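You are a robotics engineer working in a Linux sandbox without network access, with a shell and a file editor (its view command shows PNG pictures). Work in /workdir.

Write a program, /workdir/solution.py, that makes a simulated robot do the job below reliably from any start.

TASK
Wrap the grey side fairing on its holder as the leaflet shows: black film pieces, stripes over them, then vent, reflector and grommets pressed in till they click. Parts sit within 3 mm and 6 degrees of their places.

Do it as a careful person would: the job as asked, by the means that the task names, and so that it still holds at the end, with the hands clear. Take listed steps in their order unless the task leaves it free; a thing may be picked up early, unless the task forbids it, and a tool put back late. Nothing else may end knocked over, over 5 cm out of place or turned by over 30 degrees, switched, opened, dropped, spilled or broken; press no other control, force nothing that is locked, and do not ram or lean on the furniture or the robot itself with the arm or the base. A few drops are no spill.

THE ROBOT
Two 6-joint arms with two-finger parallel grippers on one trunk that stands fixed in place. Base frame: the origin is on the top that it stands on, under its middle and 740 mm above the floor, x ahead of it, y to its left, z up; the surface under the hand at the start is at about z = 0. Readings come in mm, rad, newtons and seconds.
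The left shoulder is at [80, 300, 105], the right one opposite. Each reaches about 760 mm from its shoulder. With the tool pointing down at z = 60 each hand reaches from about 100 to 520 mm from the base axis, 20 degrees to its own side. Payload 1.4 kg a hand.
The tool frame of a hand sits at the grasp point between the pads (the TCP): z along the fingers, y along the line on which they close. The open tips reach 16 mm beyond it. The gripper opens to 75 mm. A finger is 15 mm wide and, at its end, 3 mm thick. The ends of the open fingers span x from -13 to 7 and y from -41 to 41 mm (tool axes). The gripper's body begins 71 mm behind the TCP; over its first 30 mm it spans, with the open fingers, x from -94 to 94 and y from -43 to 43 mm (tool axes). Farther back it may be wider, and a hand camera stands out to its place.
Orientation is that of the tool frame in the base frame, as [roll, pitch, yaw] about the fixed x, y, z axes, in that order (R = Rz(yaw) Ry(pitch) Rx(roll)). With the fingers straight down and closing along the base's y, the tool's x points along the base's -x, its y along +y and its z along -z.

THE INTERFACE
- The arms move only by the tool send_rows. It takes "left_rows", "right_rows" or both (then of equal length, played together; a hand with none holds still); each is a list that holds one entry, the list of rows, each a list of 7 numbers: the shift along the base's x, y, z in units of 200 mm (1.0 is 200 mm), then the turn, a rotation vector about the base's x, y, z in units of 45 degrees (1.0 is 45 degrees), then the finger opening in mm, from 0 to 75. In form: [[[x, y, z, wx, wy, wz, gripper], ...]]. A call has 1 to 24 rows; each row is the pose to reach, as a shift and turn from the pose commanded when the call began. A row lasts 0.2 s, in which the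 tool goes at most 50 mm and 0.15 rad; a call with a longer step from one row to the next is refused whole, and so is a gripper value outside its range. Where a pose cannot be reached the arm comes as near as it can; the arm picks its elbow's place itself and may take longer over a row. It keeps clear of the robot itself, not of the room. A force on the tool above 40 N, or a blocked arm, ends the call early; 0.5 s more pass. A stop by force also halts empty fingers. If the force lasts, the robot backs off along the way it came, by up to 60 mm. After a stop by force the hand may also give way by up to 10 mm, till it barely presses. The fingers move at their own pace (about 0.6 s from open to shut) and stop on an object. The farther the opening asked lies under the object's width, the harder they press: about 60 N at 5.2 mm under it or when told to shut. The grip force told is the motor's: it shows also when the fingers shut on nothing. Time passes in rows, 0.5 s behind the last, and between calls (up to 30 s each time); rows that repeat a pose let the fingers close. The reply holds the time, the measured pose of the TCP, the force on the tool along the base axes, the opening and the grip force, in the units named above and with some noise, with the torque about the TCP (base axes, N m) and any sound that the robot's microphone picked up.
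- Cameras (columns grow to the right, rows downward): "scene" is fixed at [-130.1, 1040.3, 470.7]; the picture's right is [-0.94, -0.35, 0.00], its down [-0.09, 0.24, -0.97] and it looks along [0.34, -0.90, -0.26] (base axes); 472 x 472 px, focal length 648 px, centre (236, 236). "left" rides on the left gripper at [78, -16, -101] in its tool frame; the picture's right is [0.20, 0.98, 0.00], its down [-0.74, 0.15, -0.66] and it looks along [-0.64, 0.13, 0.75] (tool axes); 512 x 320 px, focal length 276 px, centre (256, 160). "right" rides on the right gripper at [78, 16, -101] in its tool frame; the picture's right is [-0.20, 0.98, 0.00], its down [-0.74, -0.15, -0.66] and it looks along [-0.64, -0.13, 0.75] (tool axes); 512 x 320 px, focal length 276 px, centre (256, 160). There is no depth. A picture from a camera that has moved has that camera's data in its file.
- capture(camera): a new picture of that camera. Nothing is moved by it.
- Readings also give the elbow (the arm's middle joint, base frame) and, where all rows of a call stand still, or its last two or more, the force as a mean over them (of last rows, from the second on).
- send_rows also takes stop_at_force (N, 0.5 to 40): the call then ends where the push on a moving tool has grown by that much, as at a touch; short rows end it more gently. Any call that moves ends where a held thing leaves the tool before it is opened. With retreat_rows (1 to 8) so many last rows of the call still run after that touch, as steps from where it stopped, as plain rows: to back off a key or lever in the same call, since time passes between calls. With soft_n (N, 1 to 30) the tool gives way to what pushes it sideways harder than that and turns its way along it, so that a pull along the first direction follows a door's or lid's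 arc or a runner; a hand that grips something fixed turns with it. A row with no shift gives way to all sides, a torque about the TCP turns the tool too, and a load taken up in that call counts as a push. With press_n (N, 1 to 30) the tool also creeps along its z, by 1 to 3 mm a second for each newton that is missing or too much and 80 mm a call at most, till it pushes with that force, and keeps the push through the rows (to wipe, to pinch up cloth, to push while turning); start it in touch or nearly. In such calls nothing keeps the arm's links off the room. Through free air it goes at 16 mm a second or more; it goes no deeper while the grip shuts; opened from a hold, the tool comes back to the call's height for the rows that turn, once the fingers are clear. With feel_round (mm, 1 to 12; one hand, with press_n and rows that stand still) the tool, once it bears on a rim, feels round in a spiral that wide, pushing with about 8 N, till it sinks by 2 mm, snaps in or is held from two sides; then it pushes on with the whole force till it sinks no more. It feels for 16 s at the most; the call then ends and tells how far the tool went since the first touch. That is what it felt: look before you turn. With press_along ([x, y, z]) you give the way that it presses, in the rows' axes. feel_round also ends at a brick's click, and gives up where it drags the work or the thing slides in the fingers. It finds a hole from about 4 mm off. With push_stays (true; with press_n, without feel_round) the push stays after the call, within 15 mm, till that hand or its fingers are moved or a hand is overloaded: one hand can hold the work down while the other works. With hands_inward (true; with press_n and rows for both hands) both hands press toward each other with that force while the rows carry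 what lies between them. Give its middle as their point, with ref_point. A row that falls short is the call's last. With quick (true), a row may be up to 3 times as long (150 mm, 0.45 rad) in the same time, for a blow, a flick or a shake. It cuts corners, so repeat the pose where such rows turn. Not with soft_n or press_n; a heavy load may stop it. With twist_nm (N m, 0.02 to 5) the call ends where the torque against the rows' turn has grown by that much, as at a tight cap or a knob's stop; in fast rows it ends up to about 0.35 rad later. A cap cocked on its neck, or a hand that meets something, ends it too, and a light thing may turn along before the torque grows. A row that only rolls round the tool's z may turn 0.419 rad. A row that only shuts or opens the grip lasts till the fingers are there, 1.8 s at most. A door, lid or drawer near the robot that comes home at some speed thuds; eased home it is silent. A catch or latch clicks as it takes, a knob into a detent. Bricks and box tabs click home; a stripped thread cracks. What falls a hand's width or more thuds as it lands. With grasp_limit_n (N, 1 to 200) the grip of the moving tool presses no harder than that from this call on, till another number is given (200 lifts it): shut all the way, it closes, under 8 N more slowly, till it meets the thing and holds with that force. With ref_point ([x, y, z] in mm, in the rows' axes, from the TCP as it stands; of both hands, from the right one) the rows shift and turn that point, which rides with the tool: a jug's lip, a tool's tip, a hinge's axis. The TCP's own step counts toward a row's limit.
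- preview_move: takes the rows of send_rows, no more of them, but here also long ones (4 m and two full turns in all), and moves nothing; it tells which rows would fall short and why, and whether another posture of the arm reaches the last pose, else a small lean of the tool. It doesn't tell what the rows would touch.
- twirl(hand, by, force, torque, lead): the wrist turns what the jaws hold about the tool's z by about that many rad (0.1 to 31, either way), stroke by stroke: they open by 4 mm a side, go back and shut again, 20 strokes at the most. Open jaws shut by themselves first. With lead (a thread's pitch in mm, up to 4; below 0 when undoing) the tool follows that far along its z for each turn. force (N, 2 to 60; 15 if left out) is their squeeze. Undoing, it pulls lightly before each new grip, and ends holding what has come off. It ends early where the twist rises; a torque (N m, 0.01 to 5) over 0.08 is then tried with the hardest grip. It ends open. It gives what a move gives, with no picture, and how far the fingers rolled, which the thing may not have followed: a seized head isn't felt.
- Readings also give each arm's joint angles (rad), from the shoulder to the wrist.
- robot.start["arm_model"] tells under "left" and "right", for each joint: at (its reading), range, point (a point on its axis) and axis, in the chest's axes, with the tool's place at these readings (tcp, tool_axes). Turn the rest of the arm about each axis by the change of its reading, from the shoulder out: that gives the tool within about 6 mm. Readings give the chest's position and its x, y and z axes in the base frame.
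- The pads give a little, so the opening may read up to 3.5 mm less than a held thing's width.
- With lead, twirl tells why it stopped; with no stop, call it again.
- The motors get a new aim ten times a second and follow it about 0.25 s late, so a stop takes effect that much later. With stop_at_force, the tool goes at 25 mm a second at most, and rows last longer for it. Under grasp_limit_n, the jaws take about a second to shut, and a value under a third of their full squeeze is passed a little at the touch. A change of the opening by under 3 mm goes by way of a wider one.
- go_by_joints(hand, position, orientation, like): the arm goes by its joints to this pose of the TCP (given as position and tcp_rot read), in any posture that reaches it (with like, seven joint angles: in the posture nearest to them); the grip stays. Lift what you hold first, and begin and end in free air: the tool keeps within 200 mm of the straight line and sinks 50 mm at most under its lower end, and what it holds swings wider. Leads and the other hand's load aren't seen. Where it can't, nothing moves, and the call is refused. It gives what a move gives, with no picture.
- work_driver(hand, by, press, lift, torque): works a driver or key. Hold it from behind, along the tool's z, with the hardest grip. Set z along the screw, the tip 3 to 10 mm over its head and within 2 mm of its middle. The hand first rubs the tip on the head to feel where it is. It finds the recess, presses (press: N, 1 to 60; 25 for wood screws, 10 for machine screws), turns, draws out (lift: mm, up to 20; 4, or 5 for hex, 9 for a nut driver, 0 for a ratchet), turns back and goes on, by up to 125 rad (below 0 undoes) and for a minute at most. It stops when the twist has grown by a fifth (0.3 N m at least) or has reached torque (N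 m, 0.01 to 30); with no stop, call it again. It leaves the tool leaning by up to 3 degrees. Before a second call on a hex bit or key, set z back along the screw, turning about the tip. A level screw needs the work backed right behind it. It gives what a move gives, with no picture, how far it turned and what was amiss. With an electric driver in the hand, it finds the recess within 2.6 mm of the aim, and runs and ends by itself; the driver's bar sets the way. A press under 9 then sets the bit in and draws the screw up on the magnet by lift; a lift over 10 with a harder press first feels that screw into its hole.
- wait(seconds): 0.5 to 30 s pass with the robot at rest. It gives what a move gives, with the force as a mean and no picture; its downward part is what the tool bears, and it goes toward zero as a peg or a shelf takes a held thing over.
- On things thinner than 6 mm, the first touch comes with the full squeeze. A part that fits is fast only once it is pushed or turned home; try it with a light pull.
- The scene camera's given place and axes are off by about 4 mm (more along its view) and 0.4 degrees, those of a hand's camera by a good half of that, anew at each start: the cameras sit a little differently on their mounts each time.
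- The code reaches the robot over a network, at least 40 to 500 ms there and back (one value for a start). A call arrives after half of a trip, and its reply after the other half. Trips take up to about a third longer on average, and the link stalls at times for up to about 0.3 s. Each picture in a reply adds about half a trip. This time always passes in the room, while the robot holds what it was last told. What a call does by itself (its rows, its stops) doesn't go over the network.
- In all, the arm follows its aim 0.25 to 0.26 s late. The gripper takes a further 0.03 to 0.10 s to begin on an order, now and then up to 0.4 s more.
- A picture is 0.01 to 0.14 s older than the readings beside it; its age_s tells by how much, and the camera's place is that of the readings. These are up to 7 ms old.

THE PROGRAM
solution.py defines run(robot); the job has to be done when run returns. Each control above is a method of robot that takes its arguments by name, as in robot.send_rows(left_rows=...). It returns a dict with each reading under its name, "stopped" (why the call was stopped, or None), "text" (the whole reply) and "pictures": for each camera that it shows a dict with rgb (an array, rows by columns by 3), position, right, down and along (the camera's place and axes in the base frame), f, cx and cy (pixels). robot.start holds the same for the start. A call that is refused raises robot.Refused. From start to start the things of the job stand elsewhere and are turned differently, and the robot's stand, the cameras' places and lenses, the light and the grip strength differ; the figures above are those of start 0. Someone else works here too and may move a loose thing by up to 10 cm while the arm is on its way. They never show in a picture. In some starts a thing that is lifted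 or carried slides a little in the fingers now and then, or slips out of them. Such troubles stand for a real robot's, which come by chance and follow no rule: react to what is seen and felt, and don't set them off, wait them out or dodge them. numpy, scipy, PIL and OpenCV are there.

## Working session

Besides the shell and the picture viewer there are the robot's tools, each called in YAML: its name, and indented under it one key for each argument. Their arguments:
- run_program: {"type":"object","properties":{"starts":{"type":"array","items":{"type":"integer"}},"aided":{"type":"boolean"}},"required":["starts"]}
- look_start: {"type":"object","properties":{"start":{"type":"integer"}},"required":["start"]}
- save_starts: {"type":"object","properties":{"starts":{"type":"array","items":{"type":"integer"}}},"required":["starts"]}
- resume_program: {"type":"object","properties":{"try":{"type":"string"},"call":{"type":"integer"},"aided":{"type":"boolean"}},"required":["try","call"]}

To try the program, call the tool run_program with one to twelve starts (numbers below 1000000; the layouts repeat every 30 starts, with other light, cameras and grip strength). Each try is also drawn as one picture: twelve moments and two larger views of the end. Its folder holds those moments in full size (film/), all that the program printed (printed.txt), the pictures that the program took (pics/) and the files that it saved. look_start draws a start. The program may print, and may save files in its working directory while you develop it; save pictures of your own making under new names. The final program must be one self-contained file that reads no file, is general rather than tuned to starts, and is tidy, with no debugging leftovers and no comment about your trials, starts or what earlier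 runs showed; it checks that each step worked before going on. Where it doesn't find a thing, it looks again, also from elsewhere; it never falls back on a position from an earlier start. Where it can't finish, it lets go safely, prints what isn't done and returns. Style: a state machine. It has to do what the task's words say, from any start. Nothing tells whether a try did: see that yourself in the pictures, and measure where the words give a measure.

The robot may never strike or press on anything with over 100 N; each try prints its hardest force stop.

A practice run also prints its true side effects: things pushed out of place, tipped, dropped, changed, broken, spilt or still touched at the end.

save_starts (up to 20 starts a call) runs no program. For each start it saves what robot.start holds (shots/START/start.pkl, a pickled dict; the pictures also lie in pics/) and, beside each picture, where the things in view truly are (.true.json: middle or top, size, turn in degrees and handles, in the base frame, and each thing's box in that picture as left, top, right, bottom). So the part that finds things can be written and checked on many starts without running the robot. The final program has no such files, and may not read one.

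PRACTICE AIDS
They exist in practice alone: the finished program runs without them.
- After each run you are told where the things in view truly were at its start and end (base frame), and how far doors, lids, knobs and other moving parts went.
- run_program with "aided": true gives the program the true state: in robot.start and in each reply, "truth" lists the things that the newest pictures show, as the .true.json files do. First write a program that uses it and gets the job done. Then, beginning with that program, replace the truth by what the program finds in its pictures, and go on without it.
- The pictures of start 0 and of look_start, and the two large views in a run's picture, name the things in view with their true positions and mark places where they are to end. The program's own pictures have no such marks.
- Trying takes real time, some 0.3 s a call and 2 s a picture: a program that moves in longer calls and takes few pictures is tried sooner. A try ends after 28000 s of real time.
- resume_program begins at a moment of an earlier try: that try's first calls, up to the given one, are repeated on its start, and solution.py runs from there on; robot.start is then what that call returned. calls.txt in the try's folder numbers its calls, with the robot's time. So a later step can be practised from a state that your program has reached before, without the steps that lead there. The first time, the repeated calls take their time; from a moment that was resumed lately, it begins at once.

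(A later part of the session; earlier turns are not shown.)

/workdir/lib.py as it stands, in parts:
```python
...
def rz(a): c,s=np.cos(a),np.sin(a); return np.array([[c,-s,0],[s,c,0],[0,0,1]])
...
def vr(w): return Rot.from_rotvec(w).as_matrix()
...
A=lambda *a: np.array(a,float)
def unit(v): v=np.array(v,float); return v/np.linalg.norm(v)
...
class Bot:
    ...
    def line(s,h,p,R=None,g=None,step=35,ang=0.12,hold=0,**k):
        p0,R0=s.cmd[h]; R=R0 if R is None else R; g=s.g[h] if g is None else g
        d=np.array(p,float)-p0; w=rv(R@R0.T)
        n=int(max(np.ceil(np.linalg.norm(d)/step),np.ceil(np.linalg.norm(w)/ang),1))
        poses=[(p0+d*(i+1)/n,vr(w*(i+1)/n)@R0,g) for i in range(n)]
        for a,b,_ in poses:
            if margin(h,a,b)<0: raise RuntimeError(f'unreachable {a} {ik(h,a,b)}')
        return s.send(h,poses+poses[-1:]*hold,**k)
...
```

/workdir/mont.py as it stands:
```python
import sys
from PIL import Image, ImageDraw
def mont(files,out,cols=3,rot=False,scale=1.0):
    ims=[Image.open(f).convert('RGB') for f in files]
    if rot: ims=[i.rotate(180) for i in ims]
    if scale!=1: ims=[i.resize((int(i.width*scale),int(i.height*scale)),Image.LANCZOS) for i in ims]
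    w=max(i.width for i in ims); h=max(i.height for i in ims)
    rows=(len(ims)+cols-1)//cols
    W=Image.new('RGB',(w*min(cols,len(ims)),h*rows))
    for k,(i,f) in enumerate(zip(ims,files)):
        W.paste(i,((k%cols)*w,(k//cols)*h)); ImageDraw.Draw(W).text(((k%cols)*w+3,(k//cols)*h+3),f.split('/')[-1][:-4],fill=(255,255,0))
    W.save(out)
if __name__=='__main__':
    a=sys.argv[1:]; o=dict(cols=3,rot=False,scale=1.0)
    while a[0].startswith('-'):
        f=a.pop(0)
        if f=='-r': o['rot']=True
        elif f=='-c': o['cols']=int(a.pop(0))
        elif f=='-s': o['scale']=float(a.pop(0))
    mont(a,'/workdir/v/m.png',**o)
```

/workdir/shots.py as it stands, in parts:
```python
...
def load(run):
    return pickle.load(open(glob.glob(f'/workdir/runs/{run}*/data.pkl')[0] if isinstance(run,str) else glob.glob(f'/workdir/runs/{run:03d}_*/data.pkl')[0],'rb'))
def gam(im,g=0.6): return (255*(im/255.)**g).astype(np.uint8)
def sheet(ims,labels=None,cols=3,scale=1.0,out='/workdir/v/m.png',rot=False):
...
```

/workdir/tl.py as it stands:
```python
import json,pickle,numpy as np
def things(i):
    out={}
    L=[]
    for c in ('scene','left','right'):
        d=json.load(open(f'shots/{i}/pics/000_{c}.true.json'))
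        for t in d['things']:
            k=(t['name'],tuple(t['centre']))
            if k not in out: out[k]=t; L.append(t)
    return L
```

View /workdir/v/m1.png

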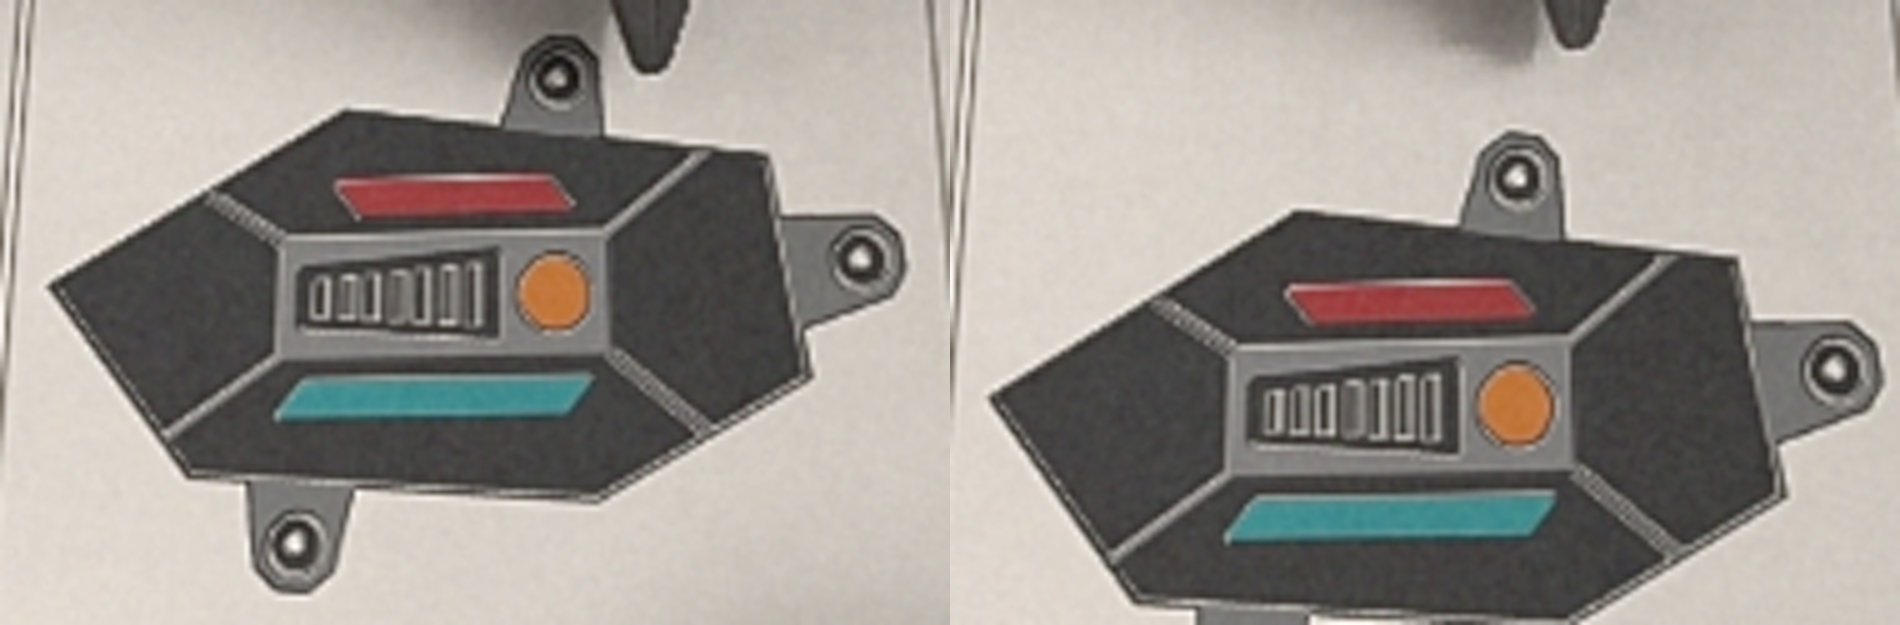

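View /workdir/v/m.png

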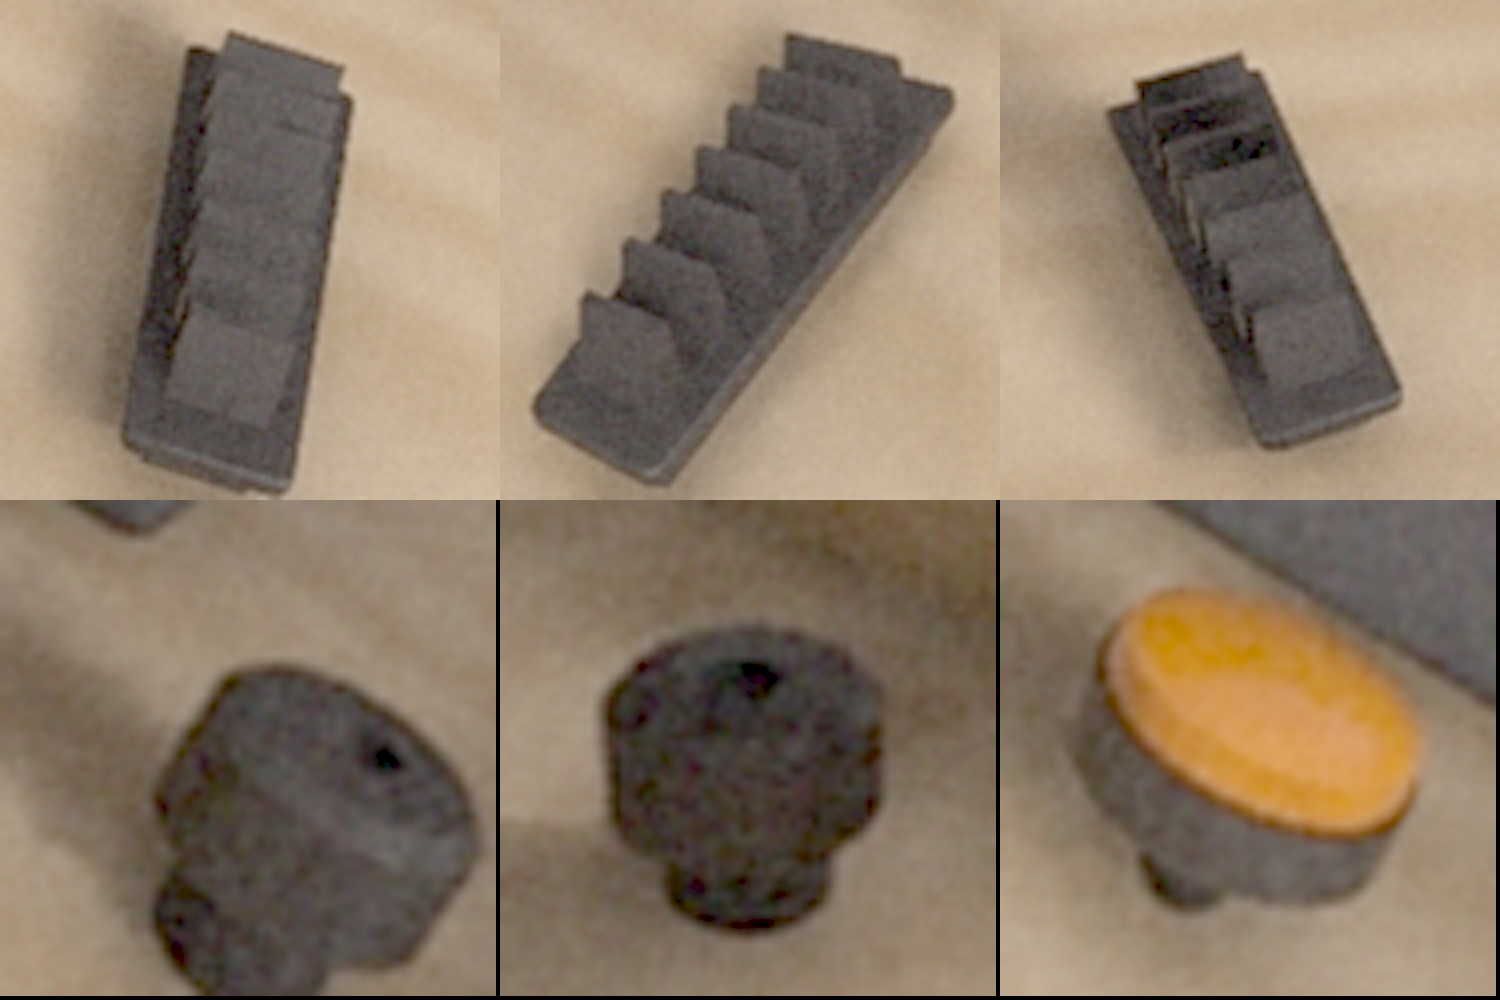

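```bash
cd /workdir; cat >> shots.py <<'E'
def zoom(im,x,y,w,h,sc,g=0.8,grid=20,lohi=None):
    z=cv2.resize(np.ascontiguousarray(im[y:y+h,x:x+w]),None,fx=sc,fy=sc,interpolation=cv2.INTER_CUBIC)
    if lohi: z=np.clip((z.astype(float)-lohi[0])*255/(lohi[1]-lohi[0]),0,255).astype(np.uint8)
    z=gam(z,g)
    if grid:
        for u in range((x+grid-1)//grid*grid,x+w,grid):
            X=int((u-x+.5)*sc); cv2.line(z,(X,0),(X,6),(0,255,255)); cv2.putText(z,str(u),(X-10,28),0,0.4,(0,255,255))
        for v in range((y+grid-1)//grid*grid,y+h,grid):
            Y=int((v-y+.5)*sc); cv2.line(z,(0,Y),(6,Y),(0,255,255)); cv2.putText(z,str(v),(8,Y+4),0,0.4,(0,255,255))
    return z
E
python3 - <<'E'
from shots import *
S=load(7)['shots']
sheet([zoom(S[14]['pic']['rgb'],20,0,380,190,4,1,0,(40,190)),zoom(S[16]['pic']['rgb'],60,0,380,190,4,1,0,(40,190))],cols=1)
E
```

```text
(no output)
```

View /workdir/v/m.png

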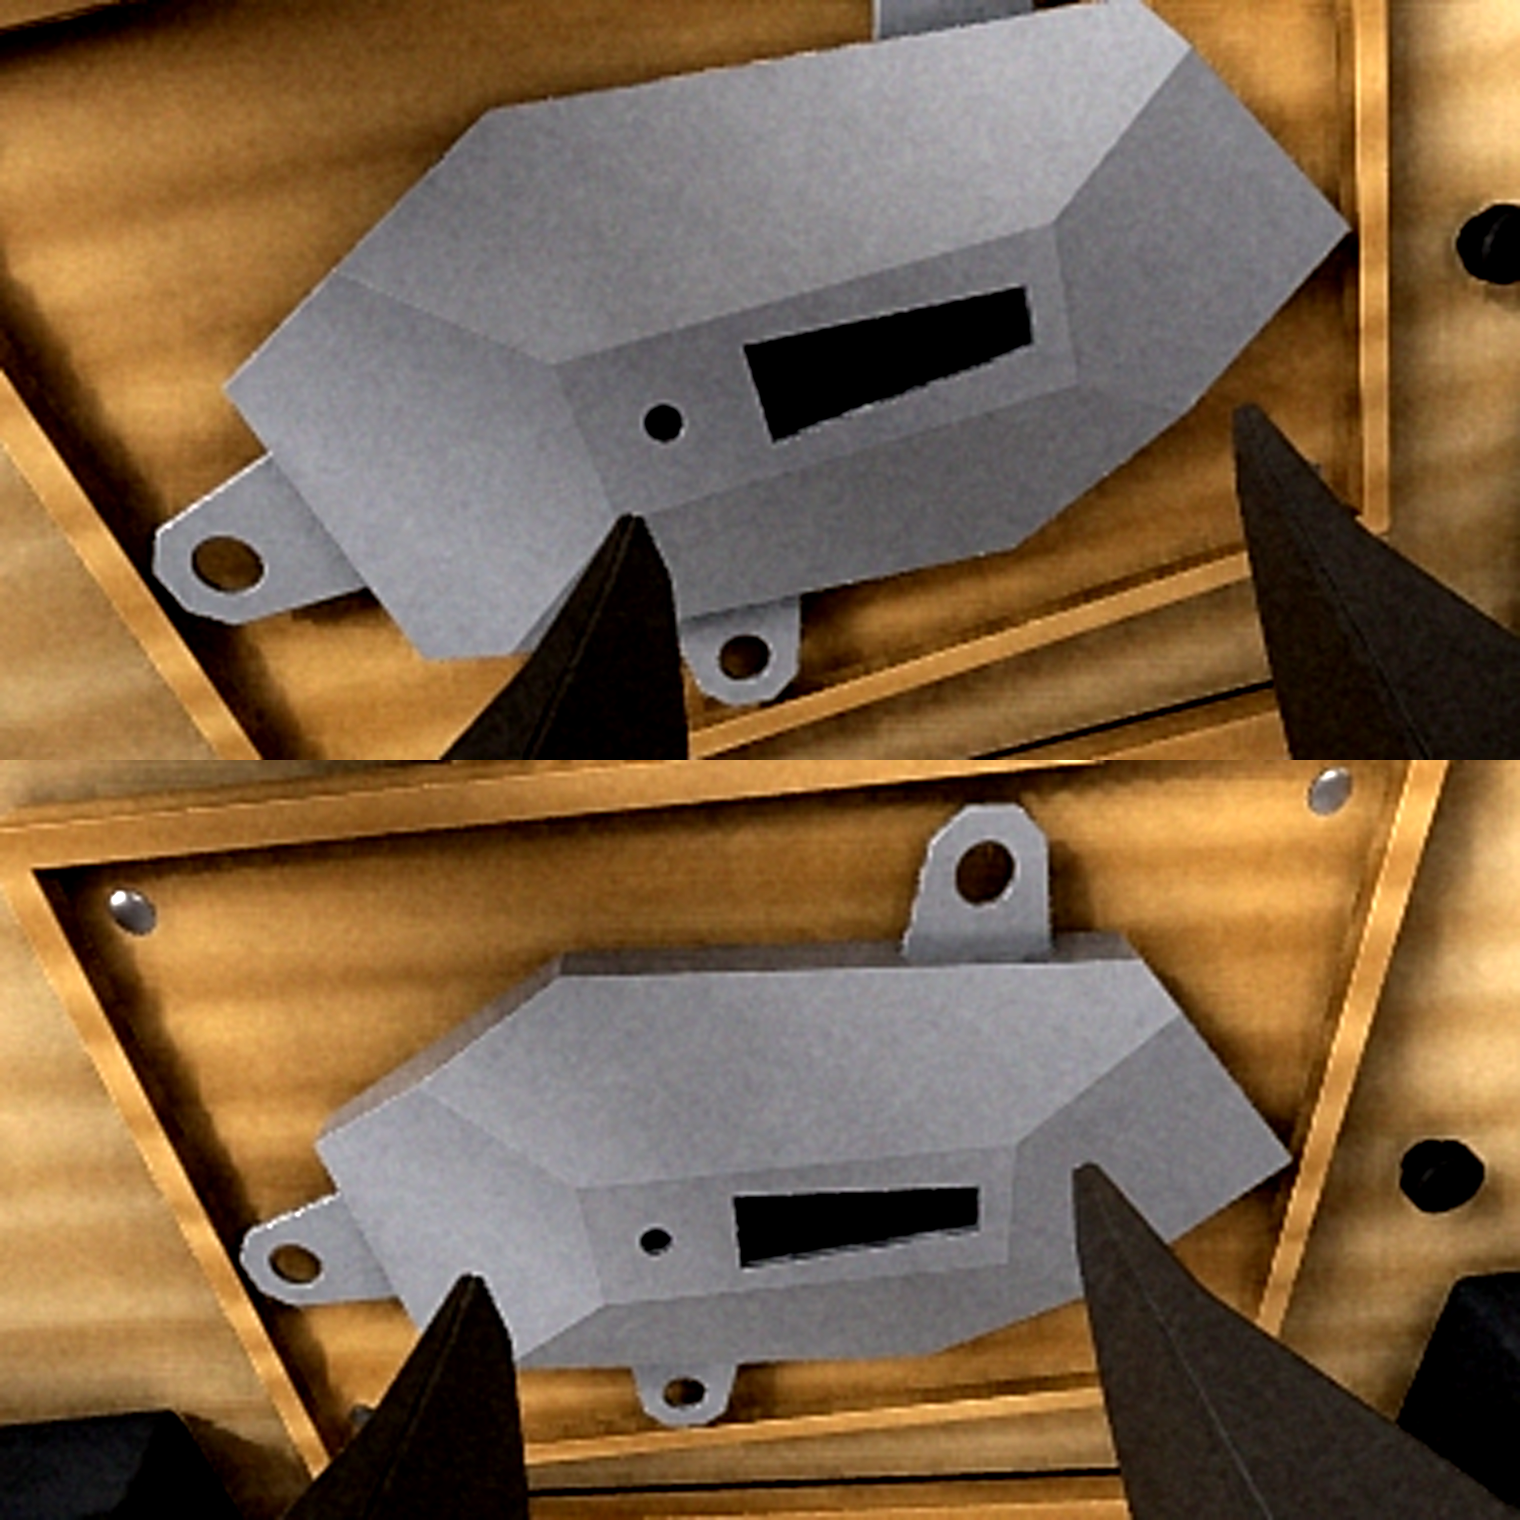

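```bash
cd /workdir; python3 - <<'E'
from shots import *
S=load(7)['shots']
sheet([zoom(S[5]['pic']['rgb'],180,0,260,240,4,1,0,(40,190)),zoom(S[41]['pic']['rgb'],130,0,230,240,4,1,0,(30,150))],cols=2)
E
```

```text
(no output)
```

View /workdir/v/m.png

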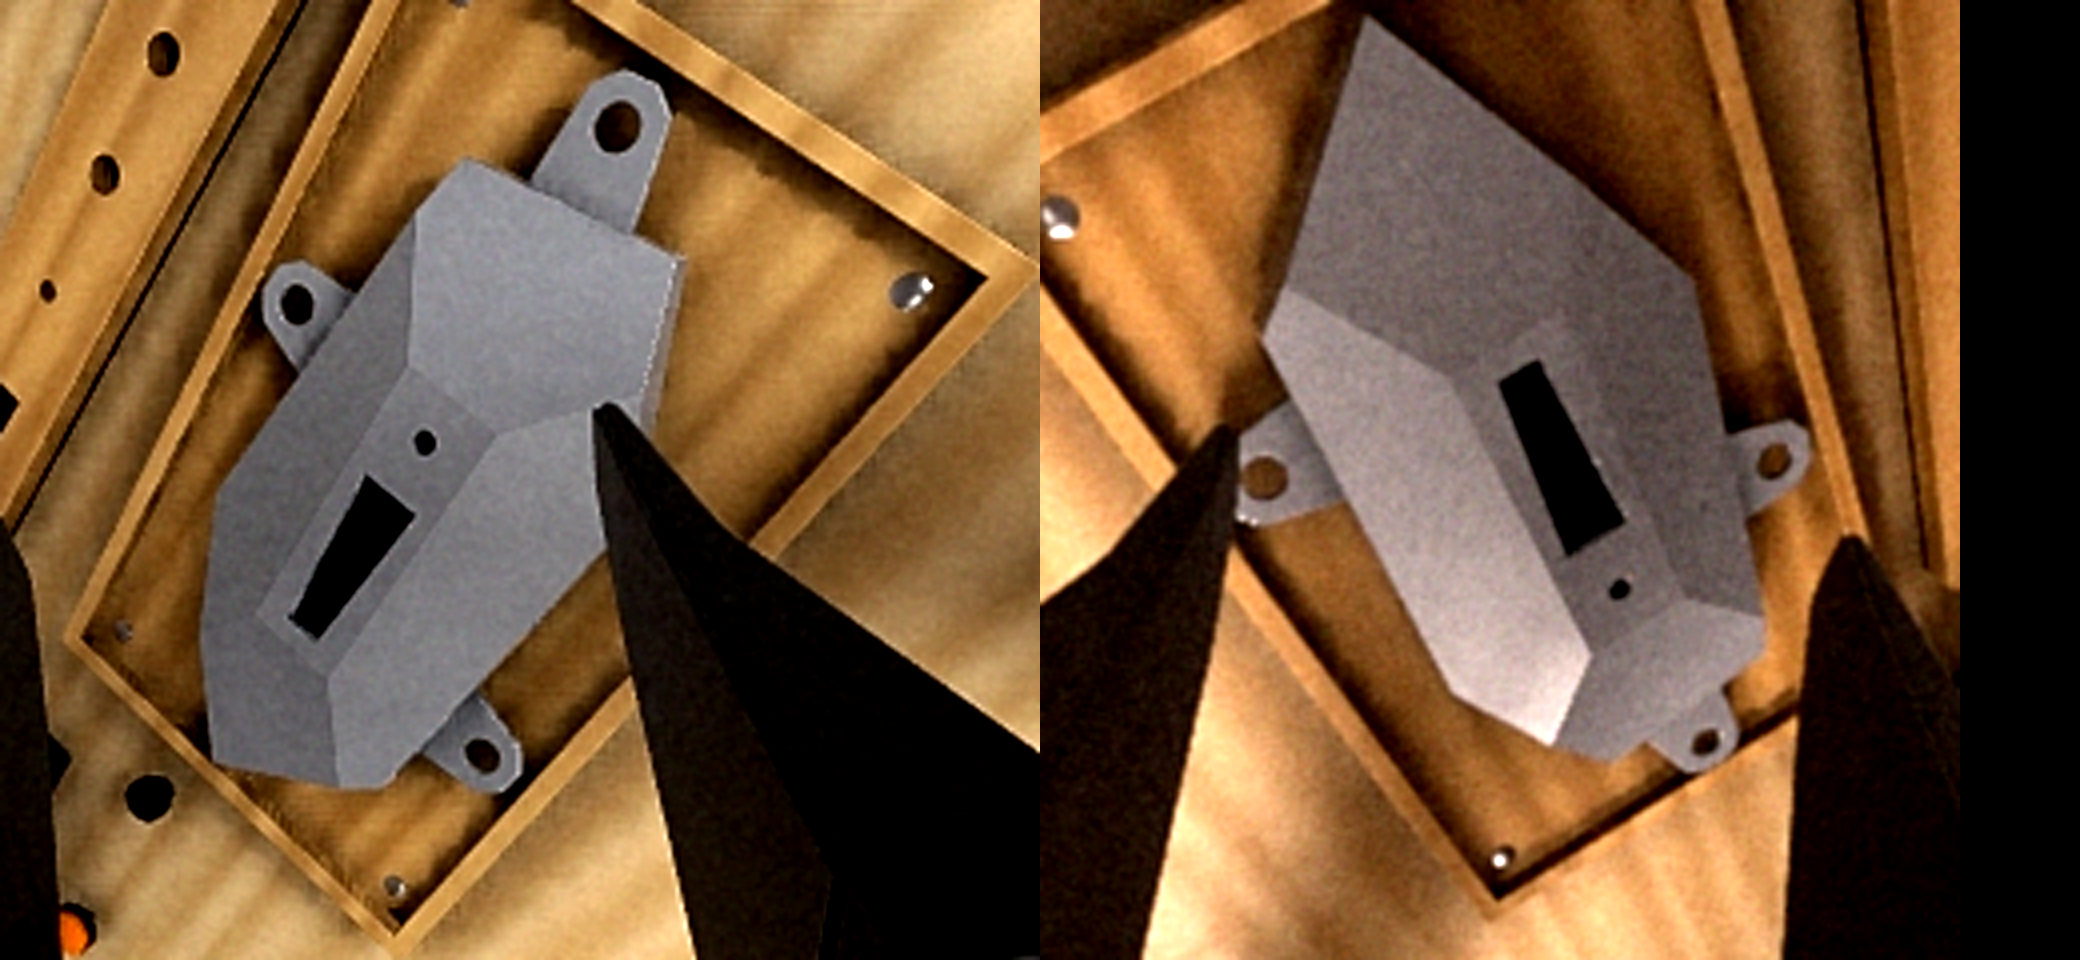

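```bash
cd /workdir; cat > ba0.py <<'E'
from lib import *; from shots import *
from scipy.optimize import least_squares
S=load(7)['shots']
obs={14:((20,0,0,0),dict(N=(1350,231),cNn=(1190,47),E=(1140,0),Dn=(491,110),cTn=(336,273),C=(225,387),B=(424,660),cTf=(513,655),A=(1020,547),cNf=(1186,412),Tnn=(1056,223),Tnf=(1077,385),Ttn=(553,364),Ttf=(619,518),Snn=(1025,286),Snf=(1033,343),Stn=(744,345),Stf=(774,442),H=(663,423),Lt=(228,562),Lf=(745,657),Ofn=(1389,531),Ifn=(1365,516))),
16:((60,0,0,760),dict(N=(1291,1162),cNn=(1184,1016),E=(1142,960),Dn=(558,977),cTn=(419,1092),C=(315,1146),A=(939,1351),Tnn=(1015,1143),Tnf=(1007,1263),Ttn=(577,1189),Ttf=(604,1305),Snn=(977,1187),Snf=(979,1227),Stn=(735,1197),Stf=(741,1267),H=(655,1241),Lt=(296,1264),Lf=(684,1391),Ln=(986,873),Knt=(132,911),Knn=(1329,791),Int=(33,869))),
5:((180,0,0,0),dict(N=(214,762),cNn=(338,787),E=(384,788),cNf=(200,640),A=(216,498),cTf=(416,214),B=(463,161),C=(679,261),Tnn=(329,676),Tnf=(256,615),Ttn=(497,436),Ttf=(409,367),Snn=(318,642),Snf=(288,620),Stn=(416,514),Stf=(368,474),H=(425,442),Lt=(617,127),Lf=(296,304),Ln=(481,757),Knt=(911,292),Knn=(394,887),Int=(988,277),Ifn=(80,638),Ofn=(63,640))),
41:((130,0,1040,0),dict(N=(1367,14),cNn=(1281,287),E=(1264,337),Dn=(1451,692),cTn=(1552,746),C=(1607,764),B=(1765,654),cTf=(1763,618),A=(1693,280),Tnn=(1451,378),Ttn=(1591,657),Ttf=(1687,601),Snn=(1497,382),Snf=(1538,358),Stn=(1565,558),Stf=(1625,522),H=(1619,589),Ln=(1265,478),Lf=(1774,461),Lt=(1705,742),Knn=(1058,217),Knt=(1502,858),Int=(1499,900)))}
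RF=rz(-np.pi/2); PF=A(318,-41,0)
names=sorted({n for v in obs.values() for n in v[1]}); views=list(obs)
def cam(i):
    p=S[i]['pic']; R=np.array([p['right'],p['down'],p['along']]).T; U,_,V=np.linalg.svd(R); return RF.T@(p['position']-PF),RF.T@U@V,p['f']
def uv(i,n):
    (x0,y0,ox,oy),o=obs[i]; return A((o[n][0]-ox+.5)/4+x0,(o[n][1]-oy+.5)/4+y0)
X0=[]
for n in names:
    i=[i for i in views if n in obs[i][1]][0]; c,R,f=cam(i); d=R@A(*(uv(i,n)-(256,160))/f,1); X0.append(c+d*(30-c[2])/d[2])
def res(x):
    X=dict(zip(names,x[:3*len(names)].reshape(-1,3))); C=x[3*len(names):].reshape(-1,6); r=[]
    for k,i in enumerate(views):
        c,R,f=cam(i); c=c+C[k,:3]; R=vr(C[k,3:]/100)@R
        for n in obs[i][1]:
            y=R.T@(X[n]-c); r+=list(y[:2]/y[2]*f+(256,160)-uv(i,n))
    r+=list(C.ravel()*0.001)
    for n in names:
        if n[0] in 'TSH': r.append((X[n][2]-42)*3)
    r+=[X['Tnn'][1]-X['Ttn'][1]+X['Tnf'][1]-X['Ttf'][1],X['N'][0]+136,X['Lt'][0]+14-136,X['Lf'][1]+X['Ln'][1]]
    return np.array(r)
s=least_squares(res,np.r_[np.ravel(X0),np.zeros(24)])
print(np.sqrt(np.mean(s.fun**2)))
for n,x in zip(names,s.x.reshape(-1,3)): print(n,x)
print(s.x[-24:].reshape(4,6)*A(1,1,1,.573,.573,.573))
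E
python3 ba0.py
```

```text
0.32753212878360705
A [-43.68  58.91  29.18]
B [93.88 42.07 28.61]
C [104.45 -23.16  24.63]
Dn [ 38.8  -57.36  26.86]
E [-87.4  -49.48  30.69]
H [27.06  2.55 41.96]
Ifn [-142.07   86.14   20.72]
Int [140.54 -85.87  18.36]
Knn [-128.82  -75.37   14.66]
Knt [128.15 -74.71  12.57]
Lf [28.5  68.87 22.67]
Ln [-53.21 -68.87  24.88]
Lt [122.    11.03  22.5 ]
N [-136.      8.06   26.28]
Ofn [-148.76   92.51   21.57]
Snf [-51.67   8.16  42.  ]
Snn [-51.3   -3.91  42.  ]
Stf [ 7.09 12.57 41.96]
Stn [ 7.01 -7.76 41.97]
Tnf [-59.52  19.52  42.01]
Tnn [-59.39 -14.32  42.03]
Ttf [42.38 19.39 42.05]
Ttn [ 42.84 -14.18  42.03]
cNf [-82.88  31.98  44.01]
cNn [-96.32 -38.81  35.18]
cTf [75.38 45.2  32.31]
cTn [ 73.84 -38.2   34.46]
[[  3.69  -5.31 -10.3    3.    -2.46   6.98]
 [  7.47  -5.93  -9.71   3.16  -3.42   6.82]
 [-12.39   3.95  11.35   2.49  -5.86   5.58]
 [ -1.53  -3.63  -2.7    0.24   0.29   1.86]]
```

```bash
cd /workdir
cat > vis.py <<'E'
from lib import *
import cv2
class Cam:
    def __init__(s,c,R,f): s.c=np.array(c,float); s.R=R; s.f=f
    def proj(s,X):
        y=(np.asarray(X,float)-s.c)@s.R; return y[...,:2]/np.maximum(y[...,2:],1e-3)*s.f+(256,160)
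    def ray(s,u):
        u=(np.asarray(u,float)-(256,160))/s.f; return np.concatenate([u,np.ones_like(u[...,:1])],-1)@s.R.T
    def hit(s,u,z):
        d=s.ray(u); return s.c+d*((z-s.c[2])/d[...,2:])
    def moved(s,x,about): 
        Q=vr(x[3:]/200); return Cam(about+Q@(s.c-about)+x[:3],Q@s.R,s.f)
    def into(s,R,p): return Cam(R.T@(s.c-p),R.T@s.R,s.f)
def cam_of(p):
    U,_,V=np.linalg.svd(np.array([p['right'],p['down'],p['along']]).T); return Cam(p['position'],U@V,p['f'])
def sample(im,u):
    u=(np.asarray(u)-0.5).astype(np.float32); sh=u.shape[:-1]; u=u.reshape(sh[0],-1,2)
    o=cv2.remap(im,u[...,0],u[...,1],cv2.INTER_LINEAR,borderMode=cv2.BORDER_REPLICATE)
    return o.reshape(sh+im.shape[2:])
def channels(rgb):
    f=rgb.astype(np.float32); lum=f.mean(2); ref=np.median(lum)
    g=cv2.GaussianBlur(f,(0,0),0.7)
    warm=(g[...,0]-g[...,2])/(g[...,0]+g[...,2]+0.3*ref)
    return np.dstack([lum/ref,warm]).astype(np.float32)
def seg(a,b,step=4,trim=1.5):
    a,b=np.array(a,float),np.array(b,float); L=np.linalg.norm(b-a); n=max(int((L-2*trim)/step),1)
    t=(trim+(L-2*trim)*(np.arange(n)+.5)/n)/L
    return a+t[:,None]*(b-a),np.tile((b-a)/L,(n,1))
def ring(c,r,n=12):
    a=np.arange(n)*2*np.pi/n; return np.array(c)+r*np.c_[np.cos(a),np.sin(a),0*a],np.c_[-np.sin(a),np.cos(a),0*a]
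def draw(rgb,pts,sc=3,cols=None,g=0.7):
    z=cv2.resize((255*(rgb/255.)**g).astype(np.uint8),None,fx=sc,fy=sc,interpolation=cv2.INTER_CUBIC)
    for k,P in enumerate(pts):
        for u in P:
            if np.all(np.abs(u)<3000): cv2.circle(z,(int((u[0]*sc-.5)*16),int((u[1]*sc-.5)*16)),int(16*max(1,sc/2.5)),(cols or [(255,0,0),(0,255,0),(0,128,255),(255,255,0),(255,0,255)])[k],-1,cv2.LINE_AA,4)
    return z
E
cat > fg.py <<'E'
from shots import *
import pickle
from vis import *
# finger appearance across starts
for h in ('left','right'):
    ims=np.array([pickle.load(open(f'shots/{i}/start.pkl','rb'))['pictures'][h]['rgb'] for i in range(30)])
    print(h,set(pickle.load(open(f'shots/{i}/start.pkl','rb'))['pictures'][h]['f'] for i in range(30)))
    sheet([gam(i) for i in ims[:12]],list(range(12)),cols=4,scale=0.8,out=f'v/{h}.png')
E
python3 fg.py
```

```text
left {275.6}
right {275.6}
```

View /workdir/v/left.png

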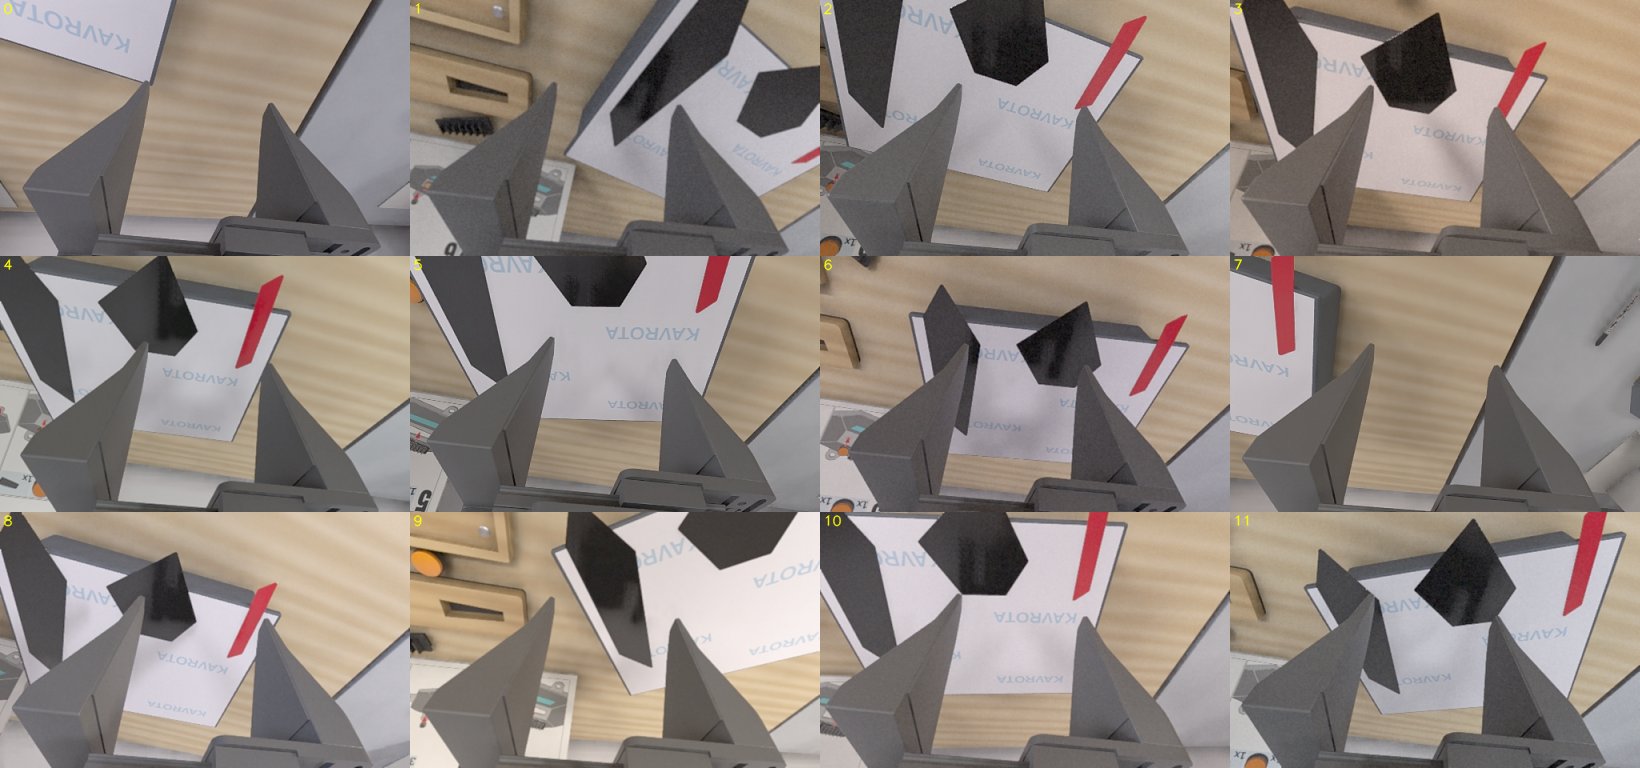

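```bash
cd /workdir; cat > ba1.py <<'E'
from vis import *; from shots import *
from scipy.optimize import least_squares, minimize
import sys
P0=dict(x0=-59.5,x1=42.6,y0=-14.3,y1=19.5,sN=.205,sT=.28,sn=.35,sf=.325,
 Nx=-136,Ny=8,Ax=-43.7,Ay=58.9,Bx=93.9,By=42,Cx=104.4,Cy=-23.2,Dx=38.8,Dy=-57.4,Ex=-87.4,Ey=-49.5,
 s0=-51.5,s1=7,w0=6,w1=10.2,sy=2.4,hx=27,hr=3.8,lz=23,lr=5.6,Ltx=122,Lty=11,Lfx=28.5,Lfy=68.9,Lnx=-53.2,Lny=-68.9,
 tx0=-142,tx1=141,ty0=-86,ty1=86,tz=20,tw=6.5,fz=12)
def model(P):
    class p: pass
    p.__dict__; p=type('p',(),P)
    pl={'N':A(-p.sN,0,1,42-p.sN*p.x0),'T':A(p.sT,0,1,42+p.sT*p.x1),'n':A(0,-p.sn,1,42-p.sn*p.y0),'f':A(0,p.sf,1,42+p.sf*p.y1)}
    def on(k,xy): a=pl[k]; return A(*xy,a[3]-a[0]*xy[0]-a[1]*xy[1])
    def crease(k1,k2,a,b):
        g=lambda q: on(k1,q)[2]-on(k2,q)[2]; t=g(a)/(g(a)-g(b)); return on(k1,a[:2]+t*(b[:2]-a[:2]))
    N=on('N',(p.Nx,p.Ny));Aa=on('f',(p.Ax,p.Ay));B=on('T',(p.Bx,p.By));C=on('T',(p.Cx,p.Cy));Dn=on('n',(p.Dx,p.Dy));E=on('n',(p.Ex,p.Ey))
    V=dict(N=N,A=Aa,B=B,C=C,D=Dn,E=E,cNf=crease('N','f',N[:2],Aa[:2]),cTf=crease('T','f',Aa[:2],B[:2]),cTn=crease('T','n',C[:2],Dn[:2]),cNn=crease('N','n',E[:2],N[:2]),
      Tnn=A(p.x0,p.y0,42),Tnf=A(p.x0,p.y1,42),Ttn=A(p.x1,p.y0,42),Ttf=A(p.x1,p.y1,42))
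    hull=list(pl.values())+[A(0,0,1,42)]
    O=[N,Aa,B,C,Dn,E]
    for a,b in zip(O,O[1:]+O[:1]):
        n=unit([-(b-a)[1],(b-a)[0],0]); hull.append(A(*n,n@a))
    segs=[] # a,b,kind,n,wall normal ; clockwise outline: outside on the left
    R=[V[k] for k in 'N cNf A cTf B C cTn D E cNn'.split()]
    for a,b in zip(R,R[1:]+R[:1]): segs.append((a,b,'rim'))
    for a,b in zip(O,O[1:]+O[:1]): segs.append((A(*a[:2],p.fz),A(*b[:2],p.fz),'foot'))
    for a,b in ('Tnn Tnf','Tnf Ttf'),('Ttf Ttn','Ttn Tnn'),('Tnn cNn','Tnf cNf'),('Ttn cTn','Ttf cTf'):
        for s in (a,b): segs.append((V[s.split()[0]],V[s.split()[1]],'crease'))
    Sl=[A(p.s0,p.sy-p.w0,42),A(p.s0,p.sy+p.w0,42),A(p.s1,p.sy+p.w1,42),A(p.s1,p.sy-p.w1,42)]
    for a,b in zip(Sl,Sl[1:]+Sl[:1]): segs.append((a,b,'slot'))
    for w in (0,p.tw):
        T=[A(p.tx0-w,p.ty0-w,p.tz),A(p.tx0-w,p.ty1+w,p.tz),A(p.tx1+w,p.ty1+w,p.tz),A(p.tx1+w,p.ty0-w,p.tz)]
        for a,b in zip(T,T[1:]+T[:1]): segs.append((a,b,'trayo' if w else 'trayi'))
    rings=[(A(p.hx,p.sy,42),p.hr,'hole')]+[(A(x,y,p.lz),p.lr,'lug') for x,y in ((p.Ltx,p.Lty),(p.Lfx,p.Lfy),(p.Lnx,p.Lny))]
    return segs,rings,np.array(hull),V
NS=[max(2,int(np.linalg.norm(b-a)/(10 if 'tray' in k else 5))) for a,b,k in model(P0)[0]]
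def points(P):
    segs,rings,hull,V=model(P); X=[];T=[];K=[]
    for (a,b,k),n in zip(segs,NS):
        t=(np.arange(n)+1)/(n+1); X.append(a+t[:,None]*(b-a)); T.append(np.tile(unit(b-a),(n,1))); K+=[k]*n
    for c,r,k in rings:
        x,t=ring(c,r,12); X.append(x); T.append(-t); K+=[k]*12
    return np.vstack(X),np.vstack(T),np.array(K),hull
def hidden(hull,X,c,eps=0.4):
    a=X@hull[:,:3].T-hull[:,3]+eps; b=(c-X)@hull[:,:3].T
    with np.errstate(divide='ignore',invalid='ignore'): t=-a/b
    lo=np.where(b<0,t,0).max(1).clip(0); hi=np.where(b>0,t,1).min(1).clip(None,1)
    return lo<hi
RF=rz(-np.pi/2)
def fmask(h):
    m=np.zeros((320,512),np.uint8)
    for poly in ([(188,92),(168,100),(15,225),(30,320),(165,320),(196,150)],[(340,118),(318,135),(305,270),(250,262),(100,285),(100,320),(500,320),(470,250),(372,155)]):
        q=np.array(poly); 
        if h=='right': q[:,0]=512-q[:,0]+8
        cv2.fillPoly(m,[q],1)
    return cv2.dilate(m,np.ones((11,11)))
def measure(ch,mask,cam,X,T,K,hull,rng):
    u=cam.proj(X); t=cam.proj(X+T*0.5)-u; t/=np.linalg.norm(t,axis=1)[:,None]; n=np.c_[t[:,1],-t[:,0]]
    out=np.c_[-T[:,1],T[:,0],0*T[:,0]]
    facing=((cam.c-X)*out).sum(1)/np.linalg.norm(cam.c-X,axis=1)
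    ok=(u>4).all(1)&(u<(508,316)).all(1)&~hidden(hull,X,cam.c)&((X-cam.c)@cam.R[:,2]>20)
    ok&=sample(mask,u[:,None])[:,0]==0
    ok&=np.where(K=='rim',facing<0,True)&np.where(K=='foot',facing>0.1,True)
    ok&=np.where(K=='trayo',facing<-0.05,True)&np.where(K=='trayi',facing>0.05,True)&np.where((K=='lug')|(K=='slot'),facing>-0.1,True)
    s=np.arange(-rng-1,rng+1.01,0.5); a=A(-2,-1,0,1,2)
    al=np.where((K=='lug')|(K=='hole'),0.4,1.0)
    g=u[:,None,None]+s[None,:,None,None]*n[:,None,None]+a[None,None,:,None]*(t*al[:,None])[:,None,None]
    pr=sample(ch,g).mean(2); d=(pr[:,4:]-pr[:,:-4]); s=s[2:-2]
    # n points to the outside (left of T seen from above)
    sc=np.zeros(d.shape[:2])
    for k,v in (('rim',d[...,1]/.15),('foot',d[...,1]/.15),('lug',-d[...,1]/.15),('slot',d[...,0]/.3),('hole',d[...,0]/.3),('crease',abs(d[...,0])/.1),('trayo',-d[...,0]/.2),('trayi',d[...,0]/.2)):
        sc[K==k]=v[K==k]
    j=np.argmax(sc*np.exp(-.5*(s/rng)**2),1).clip(1,len(s)-2); i=np.arange(len(j))
    y0,y1,y2=sc[i,j-1],sc[i,j],sc[i,j+1]; off=s[j]+0.5*np.clip(0.5*(y0-y2)/np.minimum(y0-2*y1+y2,-1e-6),-1,1)
    ok&=y1>0.45
    return ok,u+off[:,None]*n,n
def fit(ch,mask,cam,M,rngs=(16,12,8,8,5,3,3)):
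    X,T,K,hull=M; about=A(0,0,30)
    for rng in rngs:
        ok,U,n=measure(ch,mask,cam,X,T,K,hull,rng)
        if rng>5: ok&=np.isin(K,('rim','foot','slot'))
        f=lambda x: np.r_[((cam.moved(x,about).proj(X[ok])-U[ok])*n[ok]).sum(1),x*0.05]
        r=least_squares(f,np.zeros(6),loss='cauchy',f_scale=rng/5); cam=cam.moved(r.x,about)
    return cam,ok,U,n,r.fun[:-6]
def coarse(ch,mask,cam,M,P):
    X,T,K,hull=M; V=model(P)[3]
    rs=np.random.default_rng(0); Q=np.c_[rs.uniform(-150,150,1500),rs.uniform(-90,90,1500)]
    z=(hull[:5,3]-Q@hull[:5,:2].T).min(1); ins=(Q@hull[5:,:2].T<hull[5:,3]).all(1); Q=np.c_[Q,np.where(ins,z,14)]
    w=cv2.GaussianBlur(ch[...,1],(0,0),2); best=None; thr=np.percentile(w[:120],25)*.5+np.percentile(w[:120],75)*.5
    w=np.tanh((thr-w)/0.05)*(mask==0); w=np.pad(w,1)
    def cost(x):
        c=Cam(cam.c,vr(x/100)@cam.R,cam.f); u=c.proj(Q)+1
        return -(sample(w.astype(np.float32),u[:,None])[:,0]*np.where(ins,1,-1)).sum()
    rs=[minimize(cost,x0,method='Nelder-Mead',options=dict(initial_simplex=np.vstack([x0,x0+np.eye(3)*5]),xatol=.2,fatol=1)) for x0 in (A(0,0,0),A(5,-5,10))]
    x=min(rs,key=lambda r:r.fun).x; return Cam(cam.c,vr(x/100)@cam.R,cam.f)
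if __name__=='__main__':
    S=[s for s in load(7)['shots'] if s['tag']=='fair']; P=dict(P0); M=points(P); cams=[]
    for s in S:
        s['ch']=channels(s['pic']['rgb']); s['mask']=fmask(s['cam'])
        c=cam_of(s['pic']).into(RF,A(318,-41,0)); c=coarse(s['ch'],s['mask'],c,M,P)
        c,ok,U,n,r=fit(s['ch'],s['mask'],c,M); cams.append(c); print(ok.sum(),np.median(abs(r)).round(2),end='; ')
    keys=list(P)
    for it in range(3):
        M=points(P); obs=[fit(s['ch'],s['mask'],c,M,(3,2)) for s,c in zip(S,cams)]; cams=[o[0] for o in obs]
        use=[i for i,o in enumerate(obs) if np.median(abs(o[4]))<0.5 and o[1].sum()>60]
        sc=np.array([0.02 if k[0]=='s' and k[1] in 'NTnf' else 1 for k in keys])
        def res(x):
            Q=dict(zip(keys,np.array(list(P.values()))+x[:len(keys)]*sc)); X=points(Q)[0]; r=[]
            for k,i in enumerate(use):
                c,ok,U,n,_=obs[i]; r.append(((c.moved(x[len(keys)+6*k:][:6],A(0,0,30)).proj(X[ok])-U[ok])*n[ok]).sum(1))
            g=[(Q['tx1']+Q['tx0'])*30,(Q['ty1']+Q['ty0'])*30,(Q['x1']-Q['x0']-102)*30]
            return np.r_[np.concatenate(r),g,x*0.02]
        r=least_squares(res,np.zeros(len(keys)+6*len(use)),loss='soft_l1',f_scale=0.3,max_nfev=8)
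        P=dict(zip(keys,np.array(list(P.values()))+r.x[:len(keys)]*sc))
        for k,i in enumerate(use): cams[i]=cams[i].moved(r.x[len(keys)+6*k:][:6],A(0,0,30))
        print('\n',len(use),np.median(abs(r.fun)),{k:round(float(v),3) for k,v in P.items()})
    pickle.dump((P,cams,use),open('ba1.pkl','wb'))
    for k,v in model(P)[3].items(): print(k,v,end=' ')
    M=points(P)
    sheet([draw(S[i]['pic']['rgb'],[obs[i][2][obs[i][1]],cams[i].proj(M[0][obs[i][1]])],2)[:440] for i in (0,9,12,17,23,29)],cols=2)
E
time python3 ba1.py
```

```text
229 0.25; 173 0.47; 217 0.2; 190 0.25; 192 0.23; 197 0.16; 183 0.34; 247 0.22; 131 0.44; 243 0.23; 189 0.42; 194 0.22; 240 0.27; 237 0.22; 179 0.36; 141 0.29; 136 0.73; 175 0.41; 213 0.27; 212 0.3; 204 0.29; 183 0.33; 213 0.26; 162 0.8; 224 0.27; 201 0.28; 156 0.76; 174 0.33; 206 0.24; 192 0.37; 214 0.33; 237 0.27; 
 31 0.12924557045839624 {'x0': -58.681, 'x1': 43.116, 'y0': -14.079, 'y1': 19.631, 'sN': 0.219, 'sT': 0.269, 'sn': 0.339, 'sf': 0.355, 'Nx': -136.049, 'Ny': 9.06, 'Ax': -40.703, 'Ay': 60.54, 'Bx': 95.179, 'By': 42.49, 'Cx': 105.523, 'Cy': -23.295, 'Dx': 39.584, 'Dy': -57.166, 'Ex': -86.495, 'Ey': -49.404, 's0': -50.55, 's1': 7.479, 'w0': 5.889, 'w1': 9.905, 'sy': 2.585, 'hx': 27.289, 'hr': 3.273, 'lz': 24.187, 'lr': 5.359, 'Ltx': 121.988, 'Lty': 10.22, 'Lfx': 29.355, 'Lfy': 67.954, 'Lnx': -52.467, 'Lny': -68.168, 'tx0': -140.056, 'tx1': 140.056, 'ty0': -86.019, 'ty1': 85.708, 'tz': 20.259, 'tw': 7.602, 'fz': 13.213}

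 30 0.1188032833912592 {'x0': -58.651, 'x1': 43.093, 'y0': -13.955, 'y1': 19.795, 'sN': 0.22, 'sT': 0.269, 'sn': 0.34, 'sf': 0.36, 'Nx': -136.137, 'Ny': 9.302, 'Ax': -40.552, 'Ay': 60.916, 'Bx': 95.189, 'By': 42.693, 'Cx': 105.45, 'Cy': -23.181, 'Dx': 39.575, 'Dy': -57.038, 'Ex': -86.415, 'Ey': -49.29, 's0': -50.504, 's1': 7.446, 'w0': 5.924, 'w1': 9.923, 'sy': 2.74, 'hx': 27.298, 'hr': 3.283, 'lz': 24.13, 'lr': 5.386, 'Ltx': 122.021, 'Lty': 10.454, 'Lfx': 29.323, 'Lfy': 68.19, 'Lnx': -52.429, 'Lny': -68.007, 'tx0': -139.89, 'tx1': 139.89, 'ty0': -85.849, 'ty1': 85.831, 'tz': 20.174, 'tw': 7.809, 'fz': 13.268}

 30 0.11438626502981382 {'x0': -58.61, 'x1': 43.148, 'y0': -13.943, 'y1': 19.841, 'sN': 0.22, 'sT': 0.269, 'sn': 0.34, 'sf': 0.36, 'Nx': -136.156, 'Ny': 9.357, 'Ax': -40.456, 'Ay': 61.052, 'Bx': 95.233, 'By': 42.774, 'Cx': 105.493, 'Cy': -23.155, 'Dx': 39.606, 'Dy': -57.065, 'Ex': -86.353, 'Ey': -49.305, 's0': -50.44, 's1': 7.484, 'w0': 5.94, 'w1': 9.933, 'sy': 2.771, 'hx': 27.351, 'hr': 3.284, 'lz': 24.102, 'lr': 5.385, 'Ltx': 122.054, 'Lty': 10.523, 'Lfx': 29.378, 'Lfy': 68.326, 'Lnx': -52.379, 'Lny': -68.014, 'tx0': -139.789, 'tx1': 139.788, 'ty0': -85.831, 'ty1': 85.834, 'tz': 20.17, 'tw': 7.94, 'fz': 13.378}
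N [-136.16    9.36   24.95] A [-40.46  61.05  27.16] B [95.23 42.77 27.97] C [105.49 -23.16  25.21] D [ 39.61 -57.06  27.32] E [-86.35 -49.31  29.96] cNf [-85.89  36.51  36.  ] cTf [77.07 45.22 32.86] cTn [ 74.77 -38.97  33.48] cNn [-95.91 -38.04  33.8 ] Tnn [-58.61 -13.94  42.  ] Tnf [-58.61  19.84  42.  ] Ttn [ 43.15 -13.94  42.  ] Ttf [43.15 19.84 42.  ] 
real	0m24.038s
user	0m27.857s
sys	0m0.573s
```

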